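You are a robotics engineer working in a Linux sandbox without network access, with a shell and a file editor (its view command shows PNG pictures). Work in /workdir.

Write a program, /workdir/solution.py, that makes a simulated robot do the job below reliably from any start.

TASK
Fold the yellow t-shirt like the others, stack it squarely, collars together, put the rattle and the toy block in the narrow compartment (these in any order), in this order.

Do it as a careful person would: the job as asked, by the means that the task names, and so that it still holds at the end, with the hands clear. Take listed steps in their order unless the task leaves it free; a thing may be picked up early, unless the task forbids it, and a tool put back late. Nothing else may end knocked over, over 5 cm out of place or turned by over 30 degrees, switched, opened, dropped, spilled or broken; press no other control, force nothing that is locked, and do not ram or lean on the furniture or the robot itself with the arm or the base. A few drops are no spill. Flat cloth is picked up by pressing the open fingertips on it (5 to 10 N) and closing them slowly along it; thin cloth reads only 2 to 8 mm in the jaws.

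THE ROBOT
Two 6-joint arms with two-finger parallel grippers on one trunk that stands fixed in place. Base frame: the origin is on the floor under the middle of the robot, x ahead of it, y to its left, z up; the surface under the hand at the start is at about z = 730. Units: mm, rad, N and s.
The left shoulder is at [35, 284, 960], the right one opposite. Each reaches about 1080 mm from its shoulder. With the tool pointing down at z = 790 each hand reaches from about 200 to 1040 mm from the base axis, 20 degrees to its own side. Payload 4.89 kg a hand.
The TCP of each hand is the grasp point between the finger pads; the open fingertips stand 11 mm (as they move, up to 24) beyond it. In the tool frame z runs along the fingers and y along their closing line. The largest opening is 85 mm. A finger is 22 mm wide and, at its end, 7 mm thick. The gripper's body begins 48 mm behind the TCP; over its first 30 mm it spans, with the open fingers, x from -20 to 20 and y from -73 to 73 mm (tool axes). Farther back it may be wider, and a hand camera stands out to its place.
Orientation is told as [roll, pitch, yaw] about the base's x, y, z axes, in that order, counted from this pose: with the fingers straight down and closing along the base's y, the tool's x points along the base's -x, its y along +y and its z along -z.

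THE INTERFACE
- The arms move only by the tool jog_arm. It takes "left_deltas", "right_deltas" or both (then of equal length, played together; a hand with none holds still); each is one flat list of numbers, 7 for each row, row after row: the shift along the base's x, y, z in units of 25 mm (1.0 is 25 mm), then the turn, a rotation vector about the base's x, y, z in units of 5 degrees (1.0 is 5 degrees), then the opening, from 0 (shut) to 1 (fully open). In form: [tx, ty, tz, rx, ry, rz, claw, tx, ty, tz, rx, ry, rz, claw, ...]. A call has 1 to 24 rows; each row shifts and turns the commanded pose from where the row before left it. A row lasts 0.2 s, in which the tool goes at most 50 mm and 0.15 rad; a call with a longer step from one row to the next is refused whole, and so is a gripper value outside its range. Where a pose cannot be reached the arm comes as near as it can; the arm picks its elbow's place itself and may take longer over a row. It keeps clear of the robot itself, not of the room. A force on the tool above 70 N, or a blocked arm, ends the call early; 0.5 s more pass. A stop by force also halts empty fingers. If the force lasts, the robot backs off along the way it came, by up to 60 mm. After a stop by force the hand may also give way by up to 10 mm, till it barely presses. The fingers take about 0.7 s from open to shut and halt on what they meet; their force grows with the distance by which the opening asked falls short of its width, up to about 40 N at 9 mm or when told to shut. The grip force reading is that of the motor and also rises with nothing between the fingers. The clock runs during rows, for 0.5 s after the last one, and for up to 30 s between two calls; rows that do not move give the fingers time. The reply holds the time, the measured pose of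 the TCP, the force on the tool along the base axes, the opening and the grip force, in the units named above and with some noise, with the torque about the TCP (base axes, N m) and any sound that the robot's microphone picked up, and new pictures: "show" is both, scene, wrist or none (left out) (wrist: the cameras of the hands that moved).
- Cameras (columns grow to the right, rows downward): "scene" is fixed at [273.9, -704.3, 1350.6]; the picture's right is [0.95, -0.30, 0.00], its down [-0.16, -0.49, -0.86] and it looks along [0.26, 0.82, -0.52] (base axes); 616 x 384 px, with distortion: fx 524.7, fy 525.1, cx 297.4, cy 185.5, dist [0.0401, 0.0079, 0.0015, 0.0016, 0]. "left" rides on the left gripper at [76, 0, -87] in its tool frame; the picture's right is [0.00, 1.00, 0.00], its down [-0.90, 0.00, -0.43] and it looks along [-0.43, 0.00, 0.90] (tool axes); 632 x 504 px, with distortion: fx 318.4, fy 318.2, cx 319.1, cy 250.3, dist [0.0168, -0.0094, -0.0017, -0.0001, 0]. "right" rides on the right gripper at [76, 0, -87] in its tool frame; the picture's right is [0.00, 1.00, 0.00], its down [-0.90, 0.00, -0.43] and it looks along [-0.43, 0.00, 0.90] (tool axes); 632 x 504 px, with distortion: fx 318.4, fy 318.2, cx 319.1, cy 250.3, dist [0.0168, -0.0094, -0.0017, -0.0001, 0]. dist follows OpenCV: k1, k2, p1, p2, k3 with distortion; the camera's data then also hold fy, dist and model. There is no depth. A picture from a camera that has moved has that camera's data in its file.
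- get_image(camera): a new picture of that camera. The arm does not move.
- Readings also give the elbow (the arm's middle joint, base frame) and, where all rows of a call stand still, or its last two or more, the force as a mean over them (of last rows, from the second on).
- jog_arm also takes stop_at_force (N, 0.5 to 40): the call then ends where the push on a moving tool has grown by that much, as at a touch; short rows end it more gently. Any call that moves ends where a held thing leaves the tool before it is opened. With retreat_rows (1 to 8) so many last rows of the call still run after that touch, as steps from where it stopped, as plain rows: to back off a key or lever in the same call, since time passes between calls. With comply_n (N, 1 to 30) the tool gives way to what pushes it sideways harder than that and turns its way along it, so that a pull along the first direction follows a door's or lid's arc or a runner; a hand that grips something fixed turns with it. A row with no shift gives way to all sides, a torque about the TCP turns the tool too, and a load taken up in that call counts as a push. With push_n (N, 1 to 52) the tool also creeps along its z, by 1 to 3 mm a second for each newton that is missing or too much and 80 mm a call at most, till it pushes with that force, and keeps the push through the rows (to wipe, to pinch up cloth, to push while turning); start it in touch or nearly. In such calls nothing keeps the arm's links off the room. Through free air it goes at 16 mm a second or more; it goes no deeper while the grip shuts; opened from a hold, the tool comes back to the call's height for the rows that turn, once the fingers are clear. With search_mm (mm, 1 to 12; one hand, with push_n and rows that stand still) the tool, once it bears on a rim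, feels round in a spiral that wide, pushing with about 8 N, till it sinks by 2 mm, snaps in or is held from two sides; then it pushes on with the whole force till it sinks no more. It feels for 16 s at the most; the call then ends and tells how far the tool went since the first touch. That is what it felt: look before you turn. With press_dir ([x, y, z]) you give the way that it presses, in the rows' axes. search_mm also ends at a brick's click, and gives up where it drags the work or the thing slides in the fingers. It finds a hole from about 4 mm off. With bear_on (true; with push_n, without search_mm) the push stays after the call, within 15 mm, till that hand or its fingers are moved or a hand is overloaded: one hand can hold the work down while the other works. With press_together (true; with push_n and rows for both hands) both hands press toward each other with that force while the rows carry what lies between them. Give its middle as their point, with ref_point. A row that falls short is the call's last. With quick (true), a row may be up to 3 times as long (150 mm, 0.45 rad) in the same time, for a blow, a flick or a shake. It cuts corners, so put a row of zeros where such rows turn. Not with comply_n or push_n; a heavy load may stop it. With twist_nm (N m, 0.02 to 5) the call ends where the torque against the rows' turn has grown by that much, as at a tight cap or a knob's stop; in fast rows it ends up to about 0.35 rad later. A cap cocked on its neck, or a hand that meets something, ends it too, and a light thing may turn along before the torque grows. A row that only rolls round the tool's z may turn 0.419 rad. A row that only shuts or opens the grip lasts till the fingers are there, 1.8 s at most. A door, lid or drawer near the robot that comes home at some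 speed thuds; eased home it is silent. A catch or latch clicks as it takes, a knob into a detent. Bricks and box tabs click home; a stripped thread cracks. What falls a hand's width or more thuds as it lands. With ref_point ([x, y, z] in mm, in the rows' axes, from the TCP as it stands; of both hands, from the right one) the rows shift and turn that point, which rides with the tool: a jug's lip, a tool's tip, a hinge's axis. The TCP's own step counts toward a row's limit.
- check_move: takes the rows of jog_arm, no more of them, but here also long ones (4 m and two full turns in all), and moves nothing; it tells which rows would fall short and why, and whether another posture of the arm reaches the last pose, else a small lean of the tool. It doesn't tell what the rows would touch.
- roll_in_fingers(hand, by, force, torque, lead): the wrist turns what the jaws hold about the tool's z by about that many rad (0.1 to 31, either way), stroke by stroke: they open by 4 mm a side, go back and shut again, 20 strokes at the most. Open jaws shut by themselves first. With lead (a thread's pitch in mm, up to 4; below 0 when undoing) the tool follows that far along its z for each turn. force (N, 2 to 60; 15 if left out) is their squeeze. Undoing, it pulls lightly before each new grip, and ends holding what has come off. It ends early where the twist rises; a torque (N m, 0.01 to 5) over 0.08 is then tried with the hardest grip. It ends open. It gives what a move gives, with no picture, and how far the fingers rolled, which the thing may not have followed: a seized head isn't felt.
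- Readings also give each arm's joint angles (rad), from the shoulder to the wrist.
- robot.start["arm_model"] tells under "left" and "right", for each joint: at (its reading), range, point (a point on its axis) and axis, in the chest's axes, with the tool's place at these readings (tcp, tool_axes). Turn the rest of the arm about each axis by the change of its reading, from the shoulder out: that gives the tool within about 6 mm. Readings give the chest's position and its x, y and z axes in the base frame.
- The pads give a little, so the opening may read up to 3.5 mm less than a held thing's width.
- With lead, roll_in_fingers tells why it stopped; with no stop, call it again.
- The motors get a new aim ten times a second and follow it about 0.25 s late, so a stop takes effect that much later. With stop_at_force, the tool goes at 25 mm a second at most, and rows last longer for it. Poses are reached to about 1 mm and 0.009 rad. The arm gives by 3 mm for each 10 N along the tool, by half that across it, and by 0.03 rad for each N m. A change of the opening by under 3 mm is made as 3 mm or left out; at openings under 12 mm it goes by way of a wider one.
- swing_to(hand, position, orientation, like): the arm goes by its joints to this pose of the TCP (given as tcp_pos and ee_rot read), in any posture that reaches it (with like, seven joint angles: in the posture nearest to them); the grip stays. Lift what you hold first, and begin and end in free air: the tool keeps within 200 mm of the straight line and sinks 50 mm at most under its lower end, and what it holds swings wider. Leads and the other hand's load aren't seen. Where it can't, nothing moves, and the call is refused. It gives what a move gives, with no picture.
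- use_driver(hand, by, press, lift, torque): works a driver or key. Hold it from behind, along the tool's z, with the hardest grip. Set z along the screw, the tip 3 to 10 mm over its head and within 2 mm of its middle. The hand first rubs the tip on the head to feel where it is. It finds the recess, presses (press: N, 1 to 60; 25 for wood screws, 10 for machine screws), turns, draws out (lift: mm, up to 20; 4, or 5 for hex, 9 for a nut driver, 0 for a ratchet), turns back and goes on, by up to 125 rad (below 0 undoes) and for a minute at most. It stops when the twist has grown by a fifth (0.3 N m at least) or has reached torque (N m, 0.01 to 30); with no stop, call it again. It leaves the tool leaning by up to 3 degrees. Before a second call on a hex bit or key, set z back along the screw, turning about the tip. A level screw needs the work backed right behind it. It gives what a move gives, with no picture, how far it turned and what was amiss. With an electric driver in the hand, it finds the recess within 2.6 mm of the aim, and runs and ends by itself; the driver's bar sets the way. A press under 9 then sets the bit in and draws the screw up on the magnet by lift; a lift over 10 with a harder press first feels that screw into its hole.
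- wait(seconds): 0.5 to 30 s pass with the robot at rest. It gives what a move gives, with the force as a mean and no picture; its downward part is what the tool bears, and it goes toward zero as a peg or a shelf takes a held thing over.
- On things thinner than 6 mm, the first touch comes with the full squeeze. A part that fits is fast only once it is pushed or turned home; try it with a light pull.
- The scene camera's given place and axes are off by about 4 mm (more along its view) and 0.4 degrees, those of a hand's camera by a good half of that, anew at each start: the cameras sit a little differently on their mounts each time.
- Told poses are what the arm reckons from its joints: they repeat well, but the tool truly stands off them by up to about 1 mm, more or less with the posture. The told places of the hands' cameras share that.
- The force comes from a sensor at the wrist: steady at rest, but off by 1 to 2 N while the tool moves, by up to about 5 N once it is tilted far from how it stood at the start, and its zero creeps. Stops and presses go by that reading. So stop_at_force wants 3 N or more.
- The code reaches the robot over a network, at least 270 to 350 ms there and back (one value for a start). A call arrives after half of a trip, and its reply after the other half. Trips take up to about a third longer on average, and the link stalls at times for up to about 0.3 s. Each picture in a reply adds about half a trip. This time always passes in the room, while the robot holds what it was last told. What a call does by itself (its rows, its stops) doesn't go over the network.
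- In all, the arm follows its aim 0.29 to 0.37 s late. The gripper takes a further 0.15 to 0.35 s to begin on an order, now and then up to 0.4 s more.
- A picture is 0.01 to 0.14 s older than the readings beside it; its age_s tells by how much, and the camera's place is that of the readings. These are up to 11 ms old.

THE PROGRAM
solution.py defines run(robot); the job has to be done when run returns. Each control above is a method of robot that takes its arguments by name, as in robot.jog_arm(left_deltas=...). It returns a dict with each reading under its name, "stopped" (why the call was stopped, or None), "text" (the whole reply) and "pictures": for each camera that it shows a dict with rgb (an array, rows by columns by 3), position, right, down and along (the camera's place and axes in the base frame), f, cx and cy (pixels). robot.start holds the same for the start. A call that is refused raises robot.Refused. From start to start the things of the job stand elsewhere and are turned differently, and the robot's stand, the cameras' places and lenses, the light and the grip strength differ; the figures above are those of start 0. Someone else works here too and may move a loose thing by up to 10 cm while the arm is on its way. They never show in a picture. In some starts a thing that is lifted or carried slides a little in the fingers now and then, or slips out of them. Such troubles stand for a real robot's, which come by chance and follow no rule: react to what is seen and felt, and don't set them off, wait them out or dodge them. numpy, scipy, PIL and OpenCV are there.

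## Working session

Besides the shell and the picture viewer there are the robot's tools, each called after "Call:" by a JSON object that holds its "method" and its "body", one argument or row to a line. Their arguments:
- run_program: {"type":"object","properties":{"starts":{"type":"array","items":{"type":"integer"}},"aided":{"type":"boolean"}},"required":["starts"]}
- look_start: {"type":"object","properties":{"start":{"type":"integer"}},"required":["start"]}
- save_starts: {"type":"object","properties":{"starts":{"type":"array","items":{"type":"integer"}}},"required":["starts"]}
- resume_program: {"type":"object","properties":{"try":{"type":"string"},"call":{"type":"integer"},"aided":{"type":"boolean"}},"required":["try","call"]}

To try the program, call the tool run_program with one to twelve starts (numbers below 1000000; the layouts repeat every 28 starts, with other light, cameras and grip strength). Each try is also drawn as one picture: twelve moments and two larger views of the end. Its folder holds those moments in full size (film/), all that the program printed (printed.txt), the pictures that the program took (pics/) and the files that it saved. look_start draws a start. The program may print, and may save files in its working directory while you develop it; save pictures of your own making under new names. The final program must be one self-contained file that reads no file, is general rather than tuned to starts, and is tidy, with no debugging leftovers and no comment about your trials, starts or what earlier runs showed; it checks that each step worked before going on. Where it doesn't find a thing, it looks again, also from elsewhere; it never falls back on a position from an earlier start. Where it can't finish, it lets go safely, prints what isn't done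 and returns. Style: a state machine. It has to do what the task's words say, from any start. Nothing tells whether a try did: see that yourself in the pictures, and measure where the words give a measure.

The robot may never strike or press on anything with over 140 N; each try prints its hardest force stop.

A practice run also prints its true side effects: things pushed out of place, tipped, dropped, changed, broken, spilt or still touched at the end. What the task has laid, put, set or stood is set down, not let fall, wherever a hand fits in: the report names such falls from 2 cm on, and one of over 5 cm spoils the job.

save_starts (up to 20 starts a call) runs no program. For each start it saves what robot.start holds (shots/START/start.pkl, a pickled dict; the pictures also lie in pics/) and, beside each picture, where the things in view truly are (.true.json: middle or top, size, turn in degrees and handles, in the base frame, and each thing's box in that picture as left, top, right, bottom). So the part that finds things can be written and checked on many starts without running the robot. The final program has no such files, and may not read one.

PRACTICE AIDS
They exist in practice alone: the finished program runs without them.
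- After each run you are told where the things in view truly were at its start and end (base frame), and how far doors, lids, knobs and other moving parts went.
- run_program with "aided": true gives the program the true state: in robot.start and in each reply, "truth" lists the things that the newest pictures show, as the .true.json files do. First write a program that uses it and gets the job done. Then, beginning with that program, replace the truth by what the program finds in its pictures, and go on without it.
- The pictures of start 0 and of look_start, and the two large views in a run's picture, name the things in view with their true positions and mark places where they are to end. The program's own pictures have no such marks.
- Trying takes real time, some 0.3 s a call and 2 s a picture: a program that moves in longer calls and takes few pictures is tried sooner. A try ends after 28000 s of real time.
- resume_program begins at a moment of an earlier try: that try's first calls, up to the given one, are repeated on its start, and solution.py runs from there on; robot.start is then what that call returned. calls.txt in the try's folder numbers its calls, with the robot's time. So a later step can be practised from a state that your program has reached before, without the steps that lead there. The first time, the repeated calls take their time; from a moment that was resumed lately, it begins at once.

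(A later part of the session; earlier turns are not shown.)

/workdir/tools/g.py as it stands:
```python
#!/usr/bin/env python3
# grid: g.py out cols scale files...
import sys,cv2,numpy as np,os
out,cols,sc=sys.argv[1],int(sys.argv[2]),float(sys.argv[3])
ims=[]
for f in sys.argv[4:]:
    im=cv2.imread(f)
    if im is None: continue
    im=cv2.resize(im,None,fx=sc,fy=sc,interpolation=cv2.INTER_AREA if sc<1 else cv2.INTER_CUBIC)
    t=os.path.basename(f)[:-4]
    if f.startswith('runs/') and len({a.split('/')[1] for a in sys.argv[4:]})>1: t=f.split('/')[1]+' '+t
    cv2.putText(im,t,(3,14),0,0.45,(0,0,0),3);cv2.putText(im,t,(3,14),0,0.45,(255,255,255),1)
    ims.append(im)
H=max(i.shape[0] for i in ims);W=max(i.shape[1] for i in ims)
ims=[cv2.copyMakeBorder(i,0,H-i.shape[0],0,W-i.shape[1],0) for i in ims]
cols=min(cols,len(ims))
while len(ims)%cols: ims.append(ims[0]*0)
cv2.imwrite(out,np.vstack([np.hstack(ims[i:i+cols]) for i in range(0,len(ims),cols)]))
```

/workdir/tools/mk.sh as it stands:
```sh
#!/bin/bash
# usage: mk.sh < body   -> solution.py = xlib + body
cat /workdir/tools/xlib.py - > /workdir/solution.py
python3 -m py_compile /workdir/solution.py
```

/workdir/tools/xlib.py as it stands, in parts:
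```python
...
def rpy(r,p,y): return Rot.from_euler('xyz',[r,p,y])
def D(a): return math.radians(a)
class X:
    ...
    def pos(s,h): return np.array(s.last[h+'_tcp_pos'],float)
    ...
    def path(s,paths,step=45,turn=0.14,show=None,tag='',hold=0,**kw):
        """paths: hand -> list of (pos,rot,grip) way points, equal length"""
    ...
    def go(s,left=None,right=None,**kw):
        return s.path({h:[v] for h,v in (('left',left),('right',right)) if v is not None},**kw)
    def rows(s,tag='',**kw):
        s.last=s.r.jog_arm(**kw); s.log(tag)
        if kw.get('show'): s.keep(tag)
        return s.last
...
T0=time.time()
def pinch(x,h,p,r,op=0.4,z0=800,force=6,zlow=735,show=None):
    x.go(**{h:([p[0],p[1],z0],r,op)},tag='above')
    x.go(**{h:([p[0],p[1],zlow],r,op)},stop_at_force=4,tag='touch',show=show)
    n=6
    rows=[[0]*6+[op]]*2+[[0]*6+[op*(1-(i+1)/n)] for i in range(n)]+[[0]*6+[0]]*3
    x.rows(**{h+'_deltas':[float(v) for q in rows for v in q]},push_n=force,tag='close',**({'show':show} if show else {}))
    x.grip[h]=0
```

View /workdir/tmp/a.png

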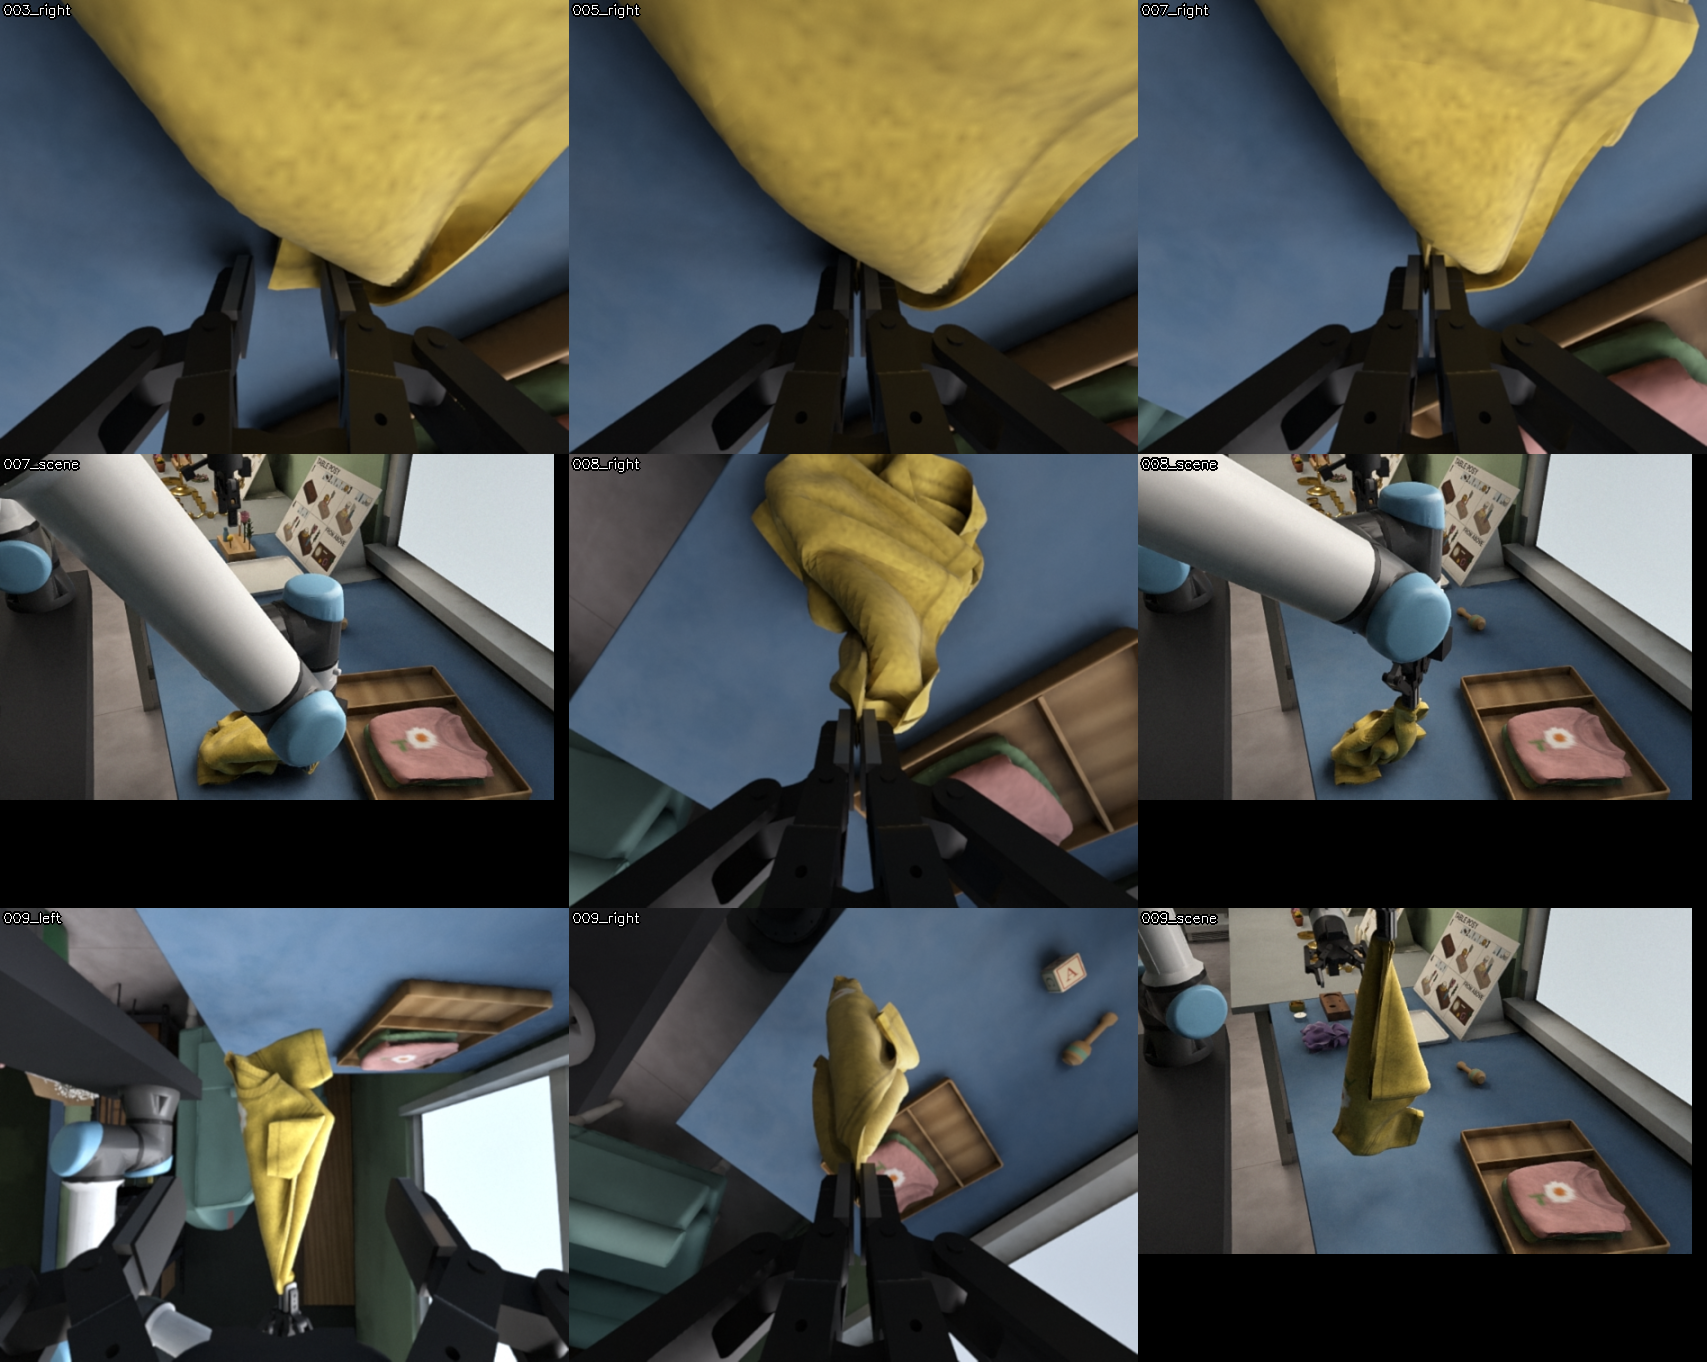

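```bash
cd /workdir; python3 - <<'E'
s=open('tools/xlib.py').read()
s=s[:s.index('def pinch')]
s+='''
def flat(rows): return [float(v) for q in rows for v in q]
def shut(x,hs,force=6,steps=(0.5,0),show=None):
    a={}
    for h in hs:
        op=x.grip[h]
        a[h+'_deltas']=flat([[0]*6+[op]]*2+[[0]*6+[op*k] for k in steps]+[[0]*6+[0]]); x.grip[h]=0
    x.rows(**a,push_n=force,tag='close',**({'show':show} if show else {}))
def pinch(x,h,p,r,op=0.35,z0=800,force=6,z1=760,show=None,steps=(0.5,0)):
    x.path({h:[([p[0],p[1],z0],r,op),([p[0],p[1],z1],r,op)]},tag='above')
    shut(x,[h],force,steps,show)
def shirt(x):
    return [t for t in x.last['truth'] if t['name']=='baby t-shirt'][0]
def Y(a): return rpy(0,0,D(a))
LOOK=rpy(0,D(22),0)
'''
open('tools/xlib.py','w').write(s)
E
tools/mk.sh <<'E'
def run(robot):
    x=X(robot)
    print(time.strftime('%X'))
    k=round(x.pos('right')[0])
    if k==684:   # both hem corners
        x.go(right=([560,-400,950],Y(0)),left=([500,100,950],Y(0)))
        x.go(left=([440,-103,820],Y(-70),0.3))
        x.go(left=([440,-103,740],Y(-70),0.3),stop_at_force=3,show='both')
        shut(x,['left'],4)
        x.go(left=([440,-80,830],Y(-70)),show='both')
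        x.go(left=([440,-30,850],Y(-70)))
        pinch(x,'right',[486,-231],Y(-45),z0=830)
        x.go(left=([440,-30,950],Y(-70)),right=([450,-210,950],Y(0)),show='scene')
        x.go(left=([400,200,1130],Y(-70)),right=([400,10,1130],Y(0)),show='both')
    elif k==620:  # hem corner, dragged out
        x.go(left=([500,350,1000],Y(0)))
        pinch(x,'right',[486,-231],Y(-45),z0=830)
        x.go(right=([440,-150,1200],Y(-45)))
        x.go(right=([430,200,1200],Y(-45)),left=([450,450,1000],Y(0)),hold=5,show='scene')
        x.path({'right':[([430,190,1150],),([430,100,1050],),([430,-50,900],),([430,-200,780],),([430,-240,770],)]},step=30)
        x.go(left=([450,20,1000],LOOK),show='both')
    else:
        x.go(left=([500,350,1000],Y(0)))
        x.go(right=([420,-160,850],Y(0),0.5))
        x.go(right=([420,-160,790],Y(0),0.5))
        x.go(right=([420,-160,790],Y(0),0),hold=2)
        x.go(right=([440,-150,1100],Y(0)),show='scene')
        x.go(right=([430,100,1100],Y(0)),left=([450,450,1000],Y(0)),hold=5,show='scene')
        x.path({'right':[([430,90,1000],),([430,-50,880],),([430,-200,780],),([430,-240,770],)]},step=30)
        x.go(left=([450,0,1000],LOOK),show='both')
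    print(time.strftime('%X'))
E
```

```text
(no output)
```

Call:
{"method": "run_program", "body": {
  "starts": [0,28,56],
  "aided": true
}}

```text
start 0: the program ran to its end; ended at 29 s after 10 calls; force stops 0; side effects: baby tee is still touched; picture: runs/005_start0/film.png
truly, at the start (base frame, mm): baby t-shirt middle [420.0, -149.0, 753.0], its own corners (two of the hem, then the upper outer ends) [[459.0, -86.0, 765.0], [486.0, -236.0, 732.0], [328.0, -180.0, 731.0], [439.0, -70.0, 757.0]], the middle of its top edge [454.0, -76.0, 732.0], 25% lying open; rattle middle [728.0, 197.0, 748.0], turned 7.0 degrees; narrow compartment top [717.0, -88.0, 735.0], turned -98.0 degrees; toy block middle [597.0, 210.0, 750.0], turned 83.0 degrees; folded baby t-shirt middle [696.0, -248.0, 765.0], turned -97.0 degrees; folded baby t-shirt middle [693.0, -250.0, 745.0], turned -100.0 degrees; gift tray middle [701.0, -196.0, 743.0], turned -98.0 degrees; square plate middle [650.0, 490.0, 738.0], turned -90.0 degrees
truly, at the end (base frame, mm): baby t-shirt middle [402.0, 187.0, 958.0], its own corners (two of the hem, then the upper outer ends) [[404.0, 216.0, 1099.0], [444.0, 214.0, 883.0], [425.0, 187.0, 759.0], [379.0, 246.0, 1074.0]], the middle of its top edge [429.0, 238.0, 951.0], 13% lying open; rattle middle [728.0, 197.0, 748.0], turned 7.0 degrees; narrow compartment top [717.0, -88.0, 735.0], turned -98.0 degrees; toy block middle [597.0, 210.0, 750.0], turned 83.0 degrees
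]
     {'centre': [422.0, -147.0, 748.0], 'corners': [[481.0, -241.0, 738.0], [483.0, -92.0, 732.0], [364.0, -80.0, 741.0], [321.0, -191.0, 733.0]], 'top_z': 791.0, 'own_corners': [[457.0, -86.0, 737.0], [486.0, -236.0, 732.0], [328.0, -180.0, 731.0], [435.0, -74.0, 757.0]], 'lies_open': 0.25, 'neck': [454.0, -73.0, 732.0]}
close t=15.8 l p[440.8, -102.9, 763.7] r[-0.001, 0.0, -1.22] F[-0.2, 0.9, 3.0] w3.9 g8.5 r p[560.2, -399.7, 950.2] r[0.0, 0.0, -0.002] F[0.2, 0.2, 0.3] w85.1 g0.0  [84s]
 t=17.1 l p[440.2, -80.0, 828.4] r[-0.001, 0.0, -1.22] F[0.3, 0.2, -0.9] w3.9 g7.1 r p[560.3, -399.8, 950.0] r[0.0, 0.0, -0.002] F[0.3, -0.3, 0.2] w85.1 g0.0  [96s]
     {'centre': [424.0, -140.0, 755.0], 'corners': [[481.0, -242.0, 738.0], [503.0, -104.0, 753.0], [396.0, -39.0, 758.0], [321.0, -191.0, 734.0]], 'top_z': 815.0, 'own_corners': [[444.0, -66.0, 794.0], [486.0, -236.0, 732.0], [327.0, -180.0, 731.0], [402.0, -44.0, 778.0]], 'lies_open': 0.27, 'neck': [453.0, -71.0, 732.0]}
 t=18.7 l p[439.3, -30.2, 850.3] r[-0.001, -0.002, -1.22] F[0.7, 0.0, -0.7] w3.9 g7.4 r p[560.3, -399.8, 950.1] r[0.0, 0.0, -0.002] F[0.2, 0.1, 0.0] w85.1 g0.1  [104s]
above t=21.4 l p[439.4, -30.3, 850.0] r[-0.001, 0.002, -1.22] F[0.2, -0.1, -0.6] w3.9 g7.4 r p[485.8, -230.7, 759.8] r[0.0, 0.0, -0.784] F[0.3, -0.6, 0.3] w29.7 g0.0  [118s]
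close t=24.1 l p[439.2, -30.3, 850.1] r[-0.001, 0.002, -1.22] F[0.1, 0.0, -0.6] w3.9 g6.9 r p[486.0, -231.1, 755.9] r[0.003, -0.003, -0.784] F[0.9, -0.3, 4.7] w0.0 g31.9  [133s]
 t=26.2 l p[439.8, -29.3, 949.6] r[0.0, -0.002, -1.229] F[0.3, 0.1, -1.0] w3.9 g7.3 r p[449.1, -210.6, 947.9] r[-0.004, 0.0, 0.004] F[-0.6, -0.2, -0.3] w0.0 g32.2  [146s]
     {'centre': [429.0, -73.0, 805.0], 'corners': [[368.0, -191.0, 732.0], [540.0, -65.0, 739.0], [433.0, 21.0, 861.0], [327.0, -176.0, 740.0]], 'top_z': 935.0, 'own_corners': [[444.0, -15.0, 917.0], [538.0, -68.0, 732.0], [329.0, -175.0, 733.0], [418.0, 17.0, 894.0]], 'lies_open': 0.27, 'neck': [418.0, -4.0, 777.0]}
 t=28.7 l p[399.7, 200.4, 1130.8] r[0.002, 0.0, -1.222] F[0.1, -0.1, -0.7] w3.9 g6.7 r p[399.8, 10.4, 1129.8] r[-0.006, 0.002, 0.002] F[0.0, -0.2, -0.1] w0.0 g32.0  [162s]
     {'centre': [402.0, 206.0, 959.0], 'corners': [[397.0, 157.0, 915.0], [474.0, 182.0, 874.0], [410.0, 297.0, 932.0], [339.0, 221.0, 1006.0]], 'top_z': 1115.0, 'own_corners': [[404.0, 216.0, 1100.0], [438.0, 251.0, 892.0], [419.0, 245.0, 764.0], [375.0, 247.0, 1078.0]], 'lies_open': 0.14, 'neck': [419.0, 263.0, 961.0]}
04:07:09

start 28: the program ran to its end; ended at 26 s after 7 calls; force stops 0; side effects: baby tee is still touched; picture: runs/005_start28/film.png
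truly, at the start (base frame, mm): baby t-shirt middle [420.0, -149.0, 753.0], its own corners (two of the hem, then the upper outer ends) [[459.0, -86.0, 765.0], [486.0, -236.0, 732.0], [328.0, -180.0, 731.0], [439.0, -70.0, 757.0]], the middle of its top edge [454.0, -76.0, 732.0], 25% lying open; rattle middle [728.0, 197.0, 748.0], turned 7.0 degrees; narrow compartment top [717.0, -88.0, 735.0], turned -98.0 degrees; toy block middle [597.0, 210.0, 750.0], turned 83.0 degrees; folded baby t-shirt middle [696.0, -248.0, 765.0], turned -97.0 degrees; folded baby t-shirt middle [693.0, -250.0, 745.0], turned -100.0 degrees; gift tray middle [701.0, -196.0, 743.0], turned -98.0 degrees; square plate middle [650.0, 490.0, 738.0], turned -90.0 degrees; napkin middle [413.0, 498.0, 748.0], its own corners [[439.0, 519.0, 731.0], [476.0, 453.0, 769.0], [411.0, 461.0, 781.0], [396.0, 587.0, 731.0]], 15% lying open
truly, at the end (base frame, mm): baby t-shirt middle [441.0, -26.0, 742.0], its own corners (two of the hem, then the upper outer ends) [[398.0, -58.0, 731.0], [426.0, -241.0, 739.0], [412.0, 22.0, 745.0], [534.0, 144.0, 734.0]], the middle of its top edge [370.0, 80.0, 752.0], 50% lying open; rattle middle [728.0, 197.0, 748.0], turned 7.0 degrees; narrow compartment top [717.0, -88.0, 735.0], turned -98.0 degrees; toy block middle [597.0, 210.0, 750.0], turned 83.0 degrees; folded baby t-shirt middle [693.0, -250.0, 745.0], turned -100.0 degrees; folded baby t-shirt middle [696.0, -248.0, 765.0], turned -97.0 degrees; gift tray middle [701.0, -196.0, 743.0], turned -98.0 degrees
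04:04:27
 t=1.7 l p[499.8, 350.2, 999.5] r[-0.004, -0.004, 0.0] F[0.7, -0.3, -0.2] w85.1 g0.0 r p[620.1, -248.7, 1025.5] r[0.0, 0.001, 0.0] F[-0.6, 0.3, -0.2] w85.1 g0.1  [2s]
above t=4.3 l p[499.9, 350.2, 999.4] r[0.0, -0.002, 0.0] F[0.7, -0.1, -0.1] w85.1 g0.1 r p[485.5, -231.8, 759.5] r[-0.002, 0.0, -0.787] F[-0.4, 0.7, -0.5] w29.7 g0.0  [6s]
close t=9.3 l p[499.7, 350.2, 999.5] r[0.0, 0.0, 0.0] F[0.5, 0.0, 0.1] w85.1 g0.2 r p[486.6, -231.3, 756.1] r[0.002, -0.003, -0.785] F[-0.1, 0.6, 4.9] w2.0 g40.0  [35s]
 t=12.6 l p[499.7, 350.1, 999.5] r[0.0, 0.0, 0.0] F[0.1, -0.4, 0.2] w85.1 g0.2 r p[439.2, -150.2, 1197.4] r[-0.002, 0.002, -0.785] F[-1.2, 0.6, -0.6] w2.0 g40.5  [58s]
 t=16.2 l p[450.2, 449.9, 1000.8] r[0.0, 0.0, 0.0] F[0.3, -0.2, -0.1] w85.1 g0.2 r p[430.3, 199.9, 1199.7] r[0.0, 0.002, -0.785] F[-0.2, -0.2, -0.8] w2.0 g39.8  [74s]
     {'centre': [424.0, 225.0, 961.0], 'corners': [[424.0, 161.0, 948.0], [501.0, 257.0, 929.0], [449.0, 289.0, 922.0], [345.0, 197.0, 832.0]], 'top_z': 1188.0, 'own_corners': [[424.0, 161.0, 948.0], [426.0, 198.0, 1169.0], [399.0, 266.0, 927.0], [461.0, 275.0, 786.0]], 'lies_open': 0.14, 'neck': [373.0, 230.0, 845.0]}
 t=22.2 l p[450.2, 450.0, 1000.9] r[0.0, -0.002, 0.0] F[0.2, -0.6, 0.0] w85.1 g0.1 r p[430.4, -239.7, 770.0] r[0.0, 0.004, -0.785] F[-1.0, 0.5, -0.1] w2.0 g39.7  [101s]
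 t=25.2 l p[449.5, 19.8, 1000.0] r[0.006, 0.381, 0.0] F[0.0, -0.7, 0.2] w85.1 g0.0 r p[430.5, -239.7, 770.0] r[0.0, 0.004, -0.785] F[-0.8, 0.4, -0.1] w2.0 g39.7  [118s]
     {'centre': [441.0, -26.0, 742.0], 'corners': [[426.0, -241.0, 739.0], [443.0, -238.0, 742.0], [545.0, 142.0, 734.0], [356.0, 109.0, 743.0]], 'top_z': 767.0, 'own_corners': [[398.0, -58.0, 731.0], [426.0, -241.0, 739.0], [412.0, 22.0, 745.0], [534.0, 144.0, 734.0]], 'lies_open': 0.5, 'neck': [370.0, 80.0, 752.0]}
04:06:25

start 56: the program ran to its end; ended at 23 s after 8 calls; force stops 0; side effects: baby tee is still touched; picture: runs/005_start56/film.png
truly, at the start (base frame, mm): baby t-shirt middle [420.0, -149.0, 753.0], its own corners (two of the hem, then the upper outer ends) [[459.0, -86.0, 765.0], [486.0, -235.0, 732.0], [328.0, -180.0, 731.0], [439.0, -70.0, 757.0]], the middle of its top edge [454.0, -76.0, 732.0], 25% lying open; rattle middle [728.0, 197.0, 748.0], turned 7.0 degrees; narrow compartment top [717.0, -87.0, 735.0], turned -98.0 degrees; toy block middle [597.0, 210.0, 750.0], turned 83.0 degrees; folded baby t-shirt middle [696.0, -247.0, 765.0], turned -97.0 degrees; folded baby t-shirt middle [693.0, -250.0, 745.0], turned -100.0 degrees; gift tray middle [701.0, -196.0, 743.0], turned -98.0 degrees
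truly, at the end (base frame, mm): baby t-shirt middle [428.0, -161.0, 743.0], its own corners (two of the hem, then the upper outer ends) [[471.0, -191.0, 758.0], [558.0, -151.0, 740.0], [419.0, -42.0, 731.0], [397.0, -133.0, 760.0]], the middle of its top edge [487.0, -122.0, 749.0], 36% lying open; rattle middle [728.0, 197.0, 748.0], turned 7.0 degrees; narrow compartment top [717.0, -87.0, 735.0], turned -98.0 degrees; toy block middle [597.0, 210.0, 750.0], turned 83.0 degrees; folded baby t-shirt middle [693.0, -250.0, 745.0], turned -100.0 degrees; folded baby t-shirt middle [696.0, -247.0, 765.0], turned -97.0 degrees; gift tray middle [701.0, -196.0, 743.0], turned -98.0 degrees
04:04:30
 t=1.6 l p[499.8, 349.7, 999.6] r[-0.005, 0.002, 0.0] F[-0.4, -0.7, 0.1] w85.2 g0.0 r p[676.4, -375.6, 999.6] r[0.002, 0.0, 0.0] F[0.3, -0.2, 0.5] w85.2 g0.0  [1s]
 t=4.3 l p[499.7, 349.6, 999.7] r[-0.002, 0.002, 0.0] F[-0.4, -0.8, 0.1] w85.2 g0.1 r p[419.5, -159.5, 850.0] r[0.0, 0.0, -0.002] F[0.6, -0.3, 0.1] w42.0 g0.1  [4s]
 t=5.6 l p[499.6, 349.6, 999.7] r[-0.002, 0.0, 0.0] F[-0.3, -0.5, -0.2] w85.2 g0.1 r p[420.2, -159.9, 790.3] r[-0.002, 0.0, -0.002] F[0.0, 0.0, 0.6] w42.0 g0.1  [8s]
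 t=7.7 l p[499.8, 349.6, 999.7] r[-0.002, 0.002, 0.0] F[0.0, -0.5, 0.0] w85.2 g0.1 r p[420.2, -160.0, 790.4] r[-0.002, 0.0, 0.006] F[-0.1, -0.1, 0.7] w4.0 g14.8  [24s]
 t=10.0 l p[500.0, 349.6, 999.6] r[-0.002, 0.002, 0.0] F[0.1, -0.3, -0.4] w85.2 g0.1 r p[439.6, -149.9, 1098.8] r[0.003, 0.005, -0.003] F[0.3, -0.1, -0.4] w3.6 g37.3  [40s]
     {'centre': [435.0, -152.0, 983.0], 'corners': [[370.0, -181.0, 1061.0], [522.0, -157.0, 942.0], [479.0, -79.0, 916.0], [355.0, -127.0, 1045.0]], 'top_z': 1103.0, 'own_corners': [[480.0, -115.0, 1033.0], [514.0, -152.0, 939.0], [414.0, -179.0, 788.0], [408.0, -123.0, 964.0]], 'lies_open': 0.15, 'neck': [487.0, -109.0, 952.0]}
 t=13.2 l p[450.2, 450.0, 1000.1] r[0.004, -0.003, 0.0] F[0.4, -0.5, -0.6] w85.2 g0.0 r p[430.0, 99.2, 1099.9] r[-0.002, -0.004, 0.005] F[-0.1, -0.9, -0.3] w3.6 g36.5  [62s]
     {'centre': [429.0, 95.0, 983.0], 'corners': [[362.0, 67.0, 1059.0], [519.0, 90.0, 945.0], [467.0, 169.0, 916.0], [346.0, 123.0, 1045.0]], 'top_z': 1105.0, 'own_corners': [[471.0, 134.0, 1034.0], [512.0, 96.0, 942.0], [430.0, 60.0, 788.0], [398.0, 124.0, 965.0]], 'lies_open': 0.15, 'neck': [475.0, 140.0, 951.0]}
 t=18.2 l p[450.2, 450.2, 1000.1] r[0.004, -0.003, 0.0] F[0.3, -0.5, -0.7] w85.2 g0.0 r p[429.3, -239.7, 771.1] r[0.0, -0.004, 0.005] F[0.0, 0.7, 0.9] w3.6 g37.2  [87s]
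 t=22.2 l p[450.3, 0.4, 1000.1] r[-0.005, 0.386, -0.002] F[0.5, -1.2, -0.1] w85.2 g0.1 r p[429.5, -239.6, 771.0] r[-0.002, -0.004, 0.005] F[-0.1, 0.6, 0.8] w3.6 g36.6  [111s]
     {'centre': [428.0, -161.0, 743.0], 'corners': [[515.0, -245.0, 743.0], [558.0, -151.0, 740.0], [395.0, -11.0, 758.0], [348.0, -254.0, 747.0]], 'top_z': 781.0, 'own_corners': [[471.0, -191.0, 758.0], [558.0, -151.0, 740.0], [419.0, -42.0, 731.0], [397.0, -133.0, 760.0]], 'lies_open': 0.36, 'neck': [487.0, -122.0, 749.0]}
04:06:21
```

```bash
cd /workdir; for s in 0 28 56; do head -3 runs/005_start$s/printed.txt | cut -c1-100; done; tools/g.py tmp/a.png 4 0.7 $(ls runs/005_start0/pics/*.png | grep -v 000_ | tail -8) $(ls runs/005_start28/pics/*.png runs/005_start56/pics/*.png | grep -v 000_)
```

```text
04:04:27
 t=1.9 l p[499.6, 99.9, 950.1] r[-0.002, -0.003, 0.0] F[0.9, 0.9, 0.3] w85.1 g0.1 r p[559.8, -400.1,
 t=4.6 l p[439.8, -102.4, 819.4] r[0.004, 0.002, -1.223] F[0.1, 0.3, 0.0] w26.0 g0.0 r p[560.1, -399
04:04:27
 t=1.7 l p[499.8, 350.2, 999.5] r[-0.004, -0.004, 0.0] F[0.7, -0.3, -0.2] w85.1 g0.0 r p[620.1, -248
above t=4.3 l p[499.9, 350.2, 999.4] r[0.0, -0.002, 0.0] F[0.7, -0.1, -0.1] w85.1 g0.1 r p[485.5, -2
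04:04:30
 t=1.6 l p[499.8, 349.7, 999.6] r[-0.005, 0.002, 0.0] F[-0.4, -0.7, 0.1] w85.2 g0.0 r p[676.4, -375.
 t=4.3 l p[499.7, 349.6, 999.7] r[-0.002, 0.002, 0.0] F[-0.4, -0.8, 0.1] w85.2 g0.1 r p[419.5, -159.
```

View /workdir/tmp/a.png

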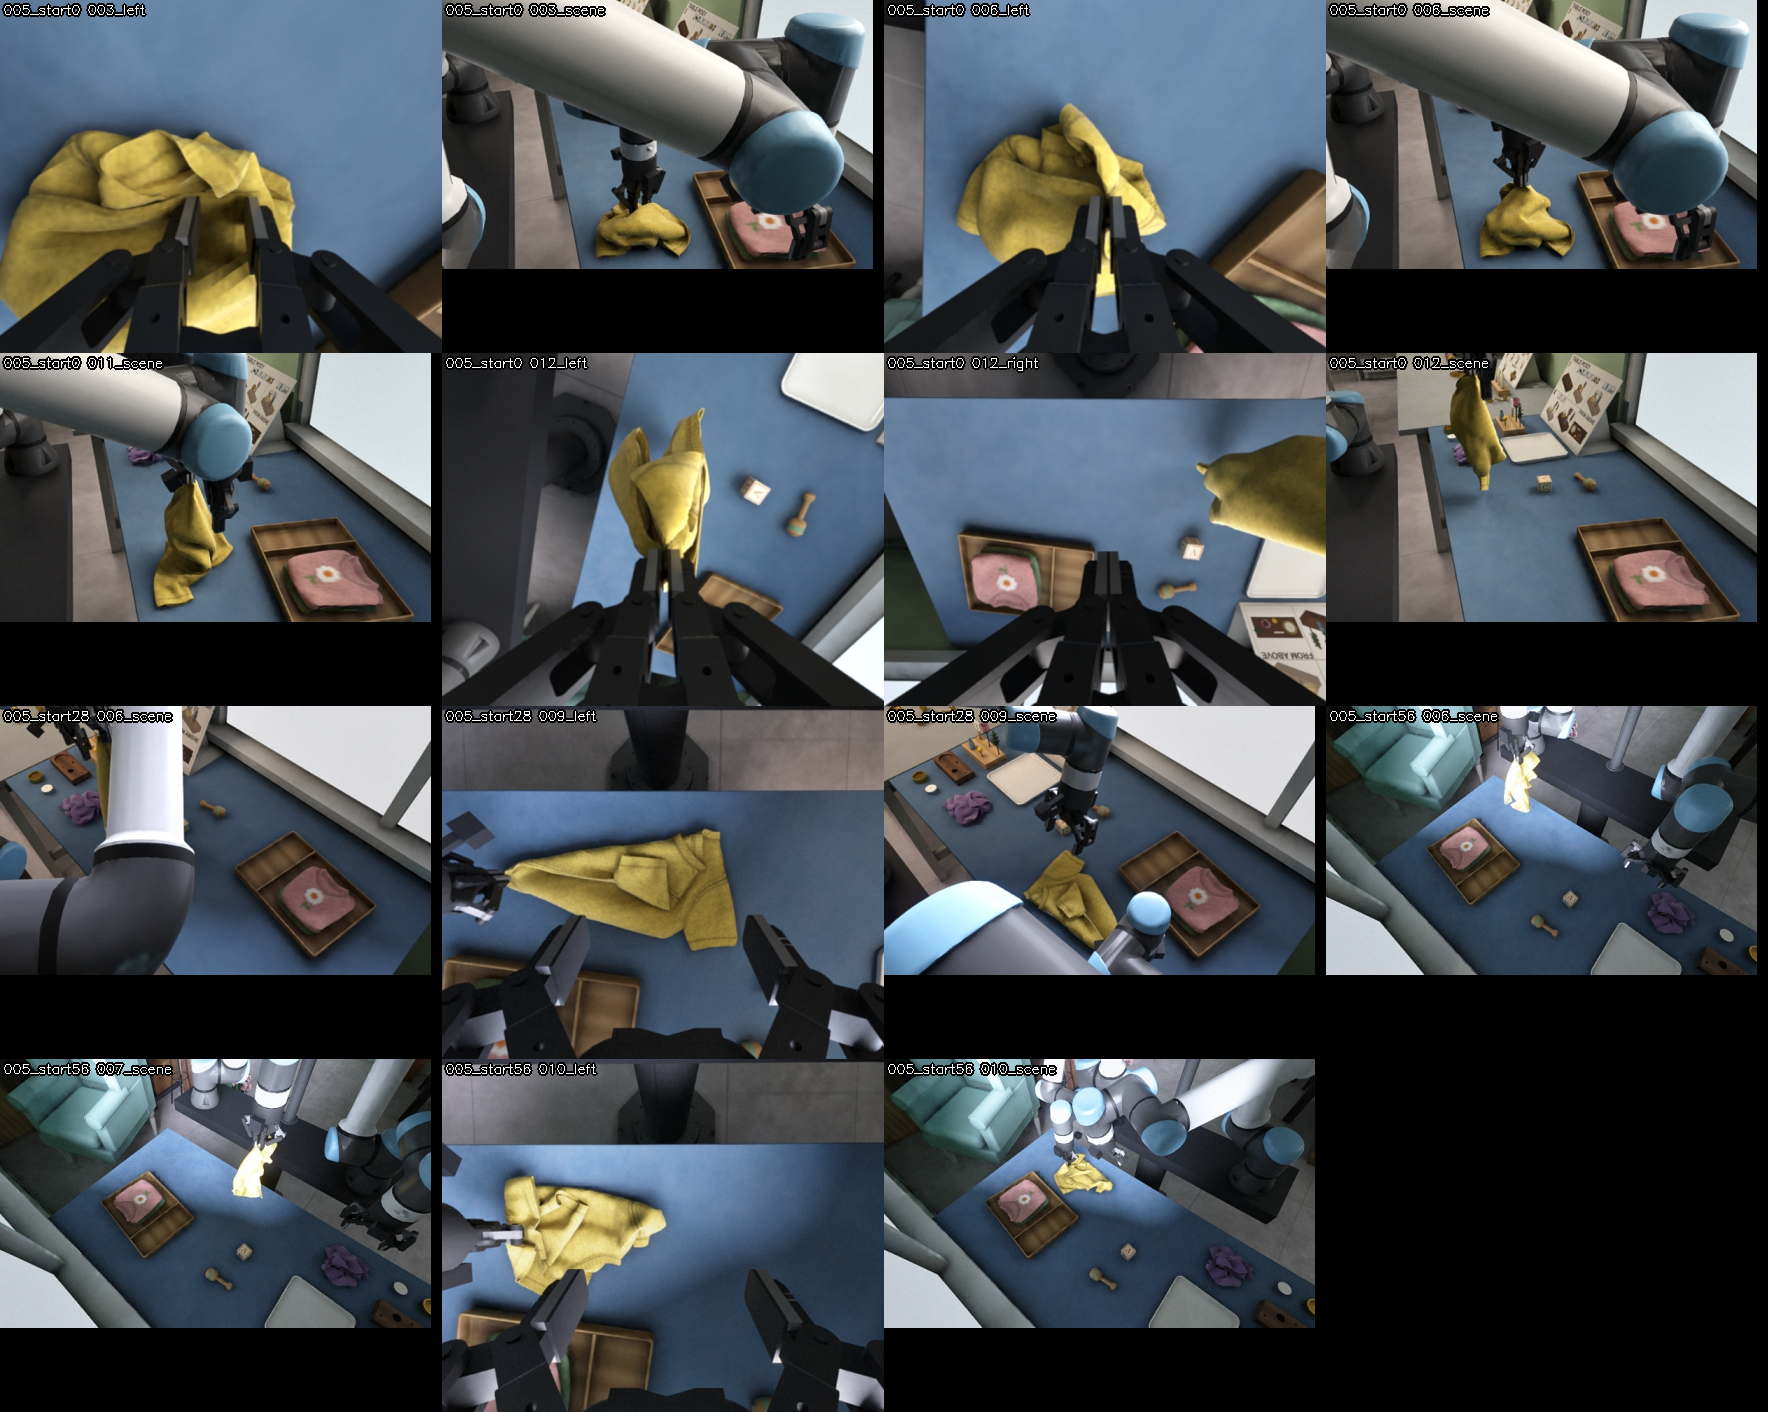

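```bash
cd /workdir; cat >> tools/xlib.py <<'E'
def unit(v): v=np.array(v,float); return v/np.linalg.norm(v)
def own(x,i,inw=16):
    t=shirt(x); p=np.array(t['own_corners'][i][:2]); return p+unit(np.array(t['centre'][:2])-p)*inw
def release(x,hs,up=60):
    x.path({h:[(None,None,0.4),(None,None,0.4),(None,None,0.4),(x.pos(h)+[0,0,up],None,0.4)] for h in hs},tag='release')
def look(x,h,p,z=1020):
    x.go(**{h:([p[0]+10,p[1],z],LOOK,1.0)},show='wrist',tag='look')
E
tools/mk.sh <<'E'
def run(robot):
    x=X(robot)
    print(time.strftime('%X'))
    F=288; yc=120
    b=np.array(shirt(x)['own_corners'][1][:2])
    x.go(left=([500,480,1000],Y(0)))
    pinch(x,'right',b+[0,5],Y(-48),z0=830)
    assert x.last['right_gripper_width']>0.5
    x.path({'right':[([440,-150,1200],),([430,yc+250,1200],)]},hold=2)
    x.path({'right':[([430,yc+240,1150],),([430,yc+150,1050],),([430,yc,900],),([430,yc-150,780],),([430,yc-190,770],)]},step=35)
    look(x,'left',[430,yc+100])
    s2=own(x,3)
    pinch(x,'left',s2,Y(-90),z0=830)
    x.path({'left':[([s2[0],s2[1]-30,850],),([F+40,yc+190,1060],)],'right':[([430,yc-180,850],),([F+40,yc-190,1060],Y(0))]},hold=4,show='both')
    x.path({'left':[([F+40,yc+190,1010],),([F+250,yc+190,790],),([F+290,yc+190,762],)],'right':[([F+40,yc-190,1010],),([F+250,yc-190,790],),([F+290,yc-190,762],)]},step=35)
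    release(x,['right'])
    look(x,'right',[430,yc-80])
    s1=own(x,2)
    pinch(x,'right',s1,Y(45),z0=830)
    l=x.pos('left')
    x.path({'left':[(l+[0,-20,100],),([F+300,yc+170,1090],)],'right':[([s1[0],s1[1],850],),([F+300,yc-170,1090],Y(90))]},hold=4,show='both')
    x.path({'left':[([F+300,yc+170,1040],),([F+60,yc+170,790],),([F+30,yc+170,762],)],'right':[([F+300,yc-170,1040],),([F+60,yc-170,790],),([F+30,yc-170,762],)]},step=35)
    release(x,['left','right'])
    x.go(left=([500,480,1000],Y(0)))
    look(x,'right',[450,yc])
    print(time.strftime('%X'))
E
```

```text
(no output)
```

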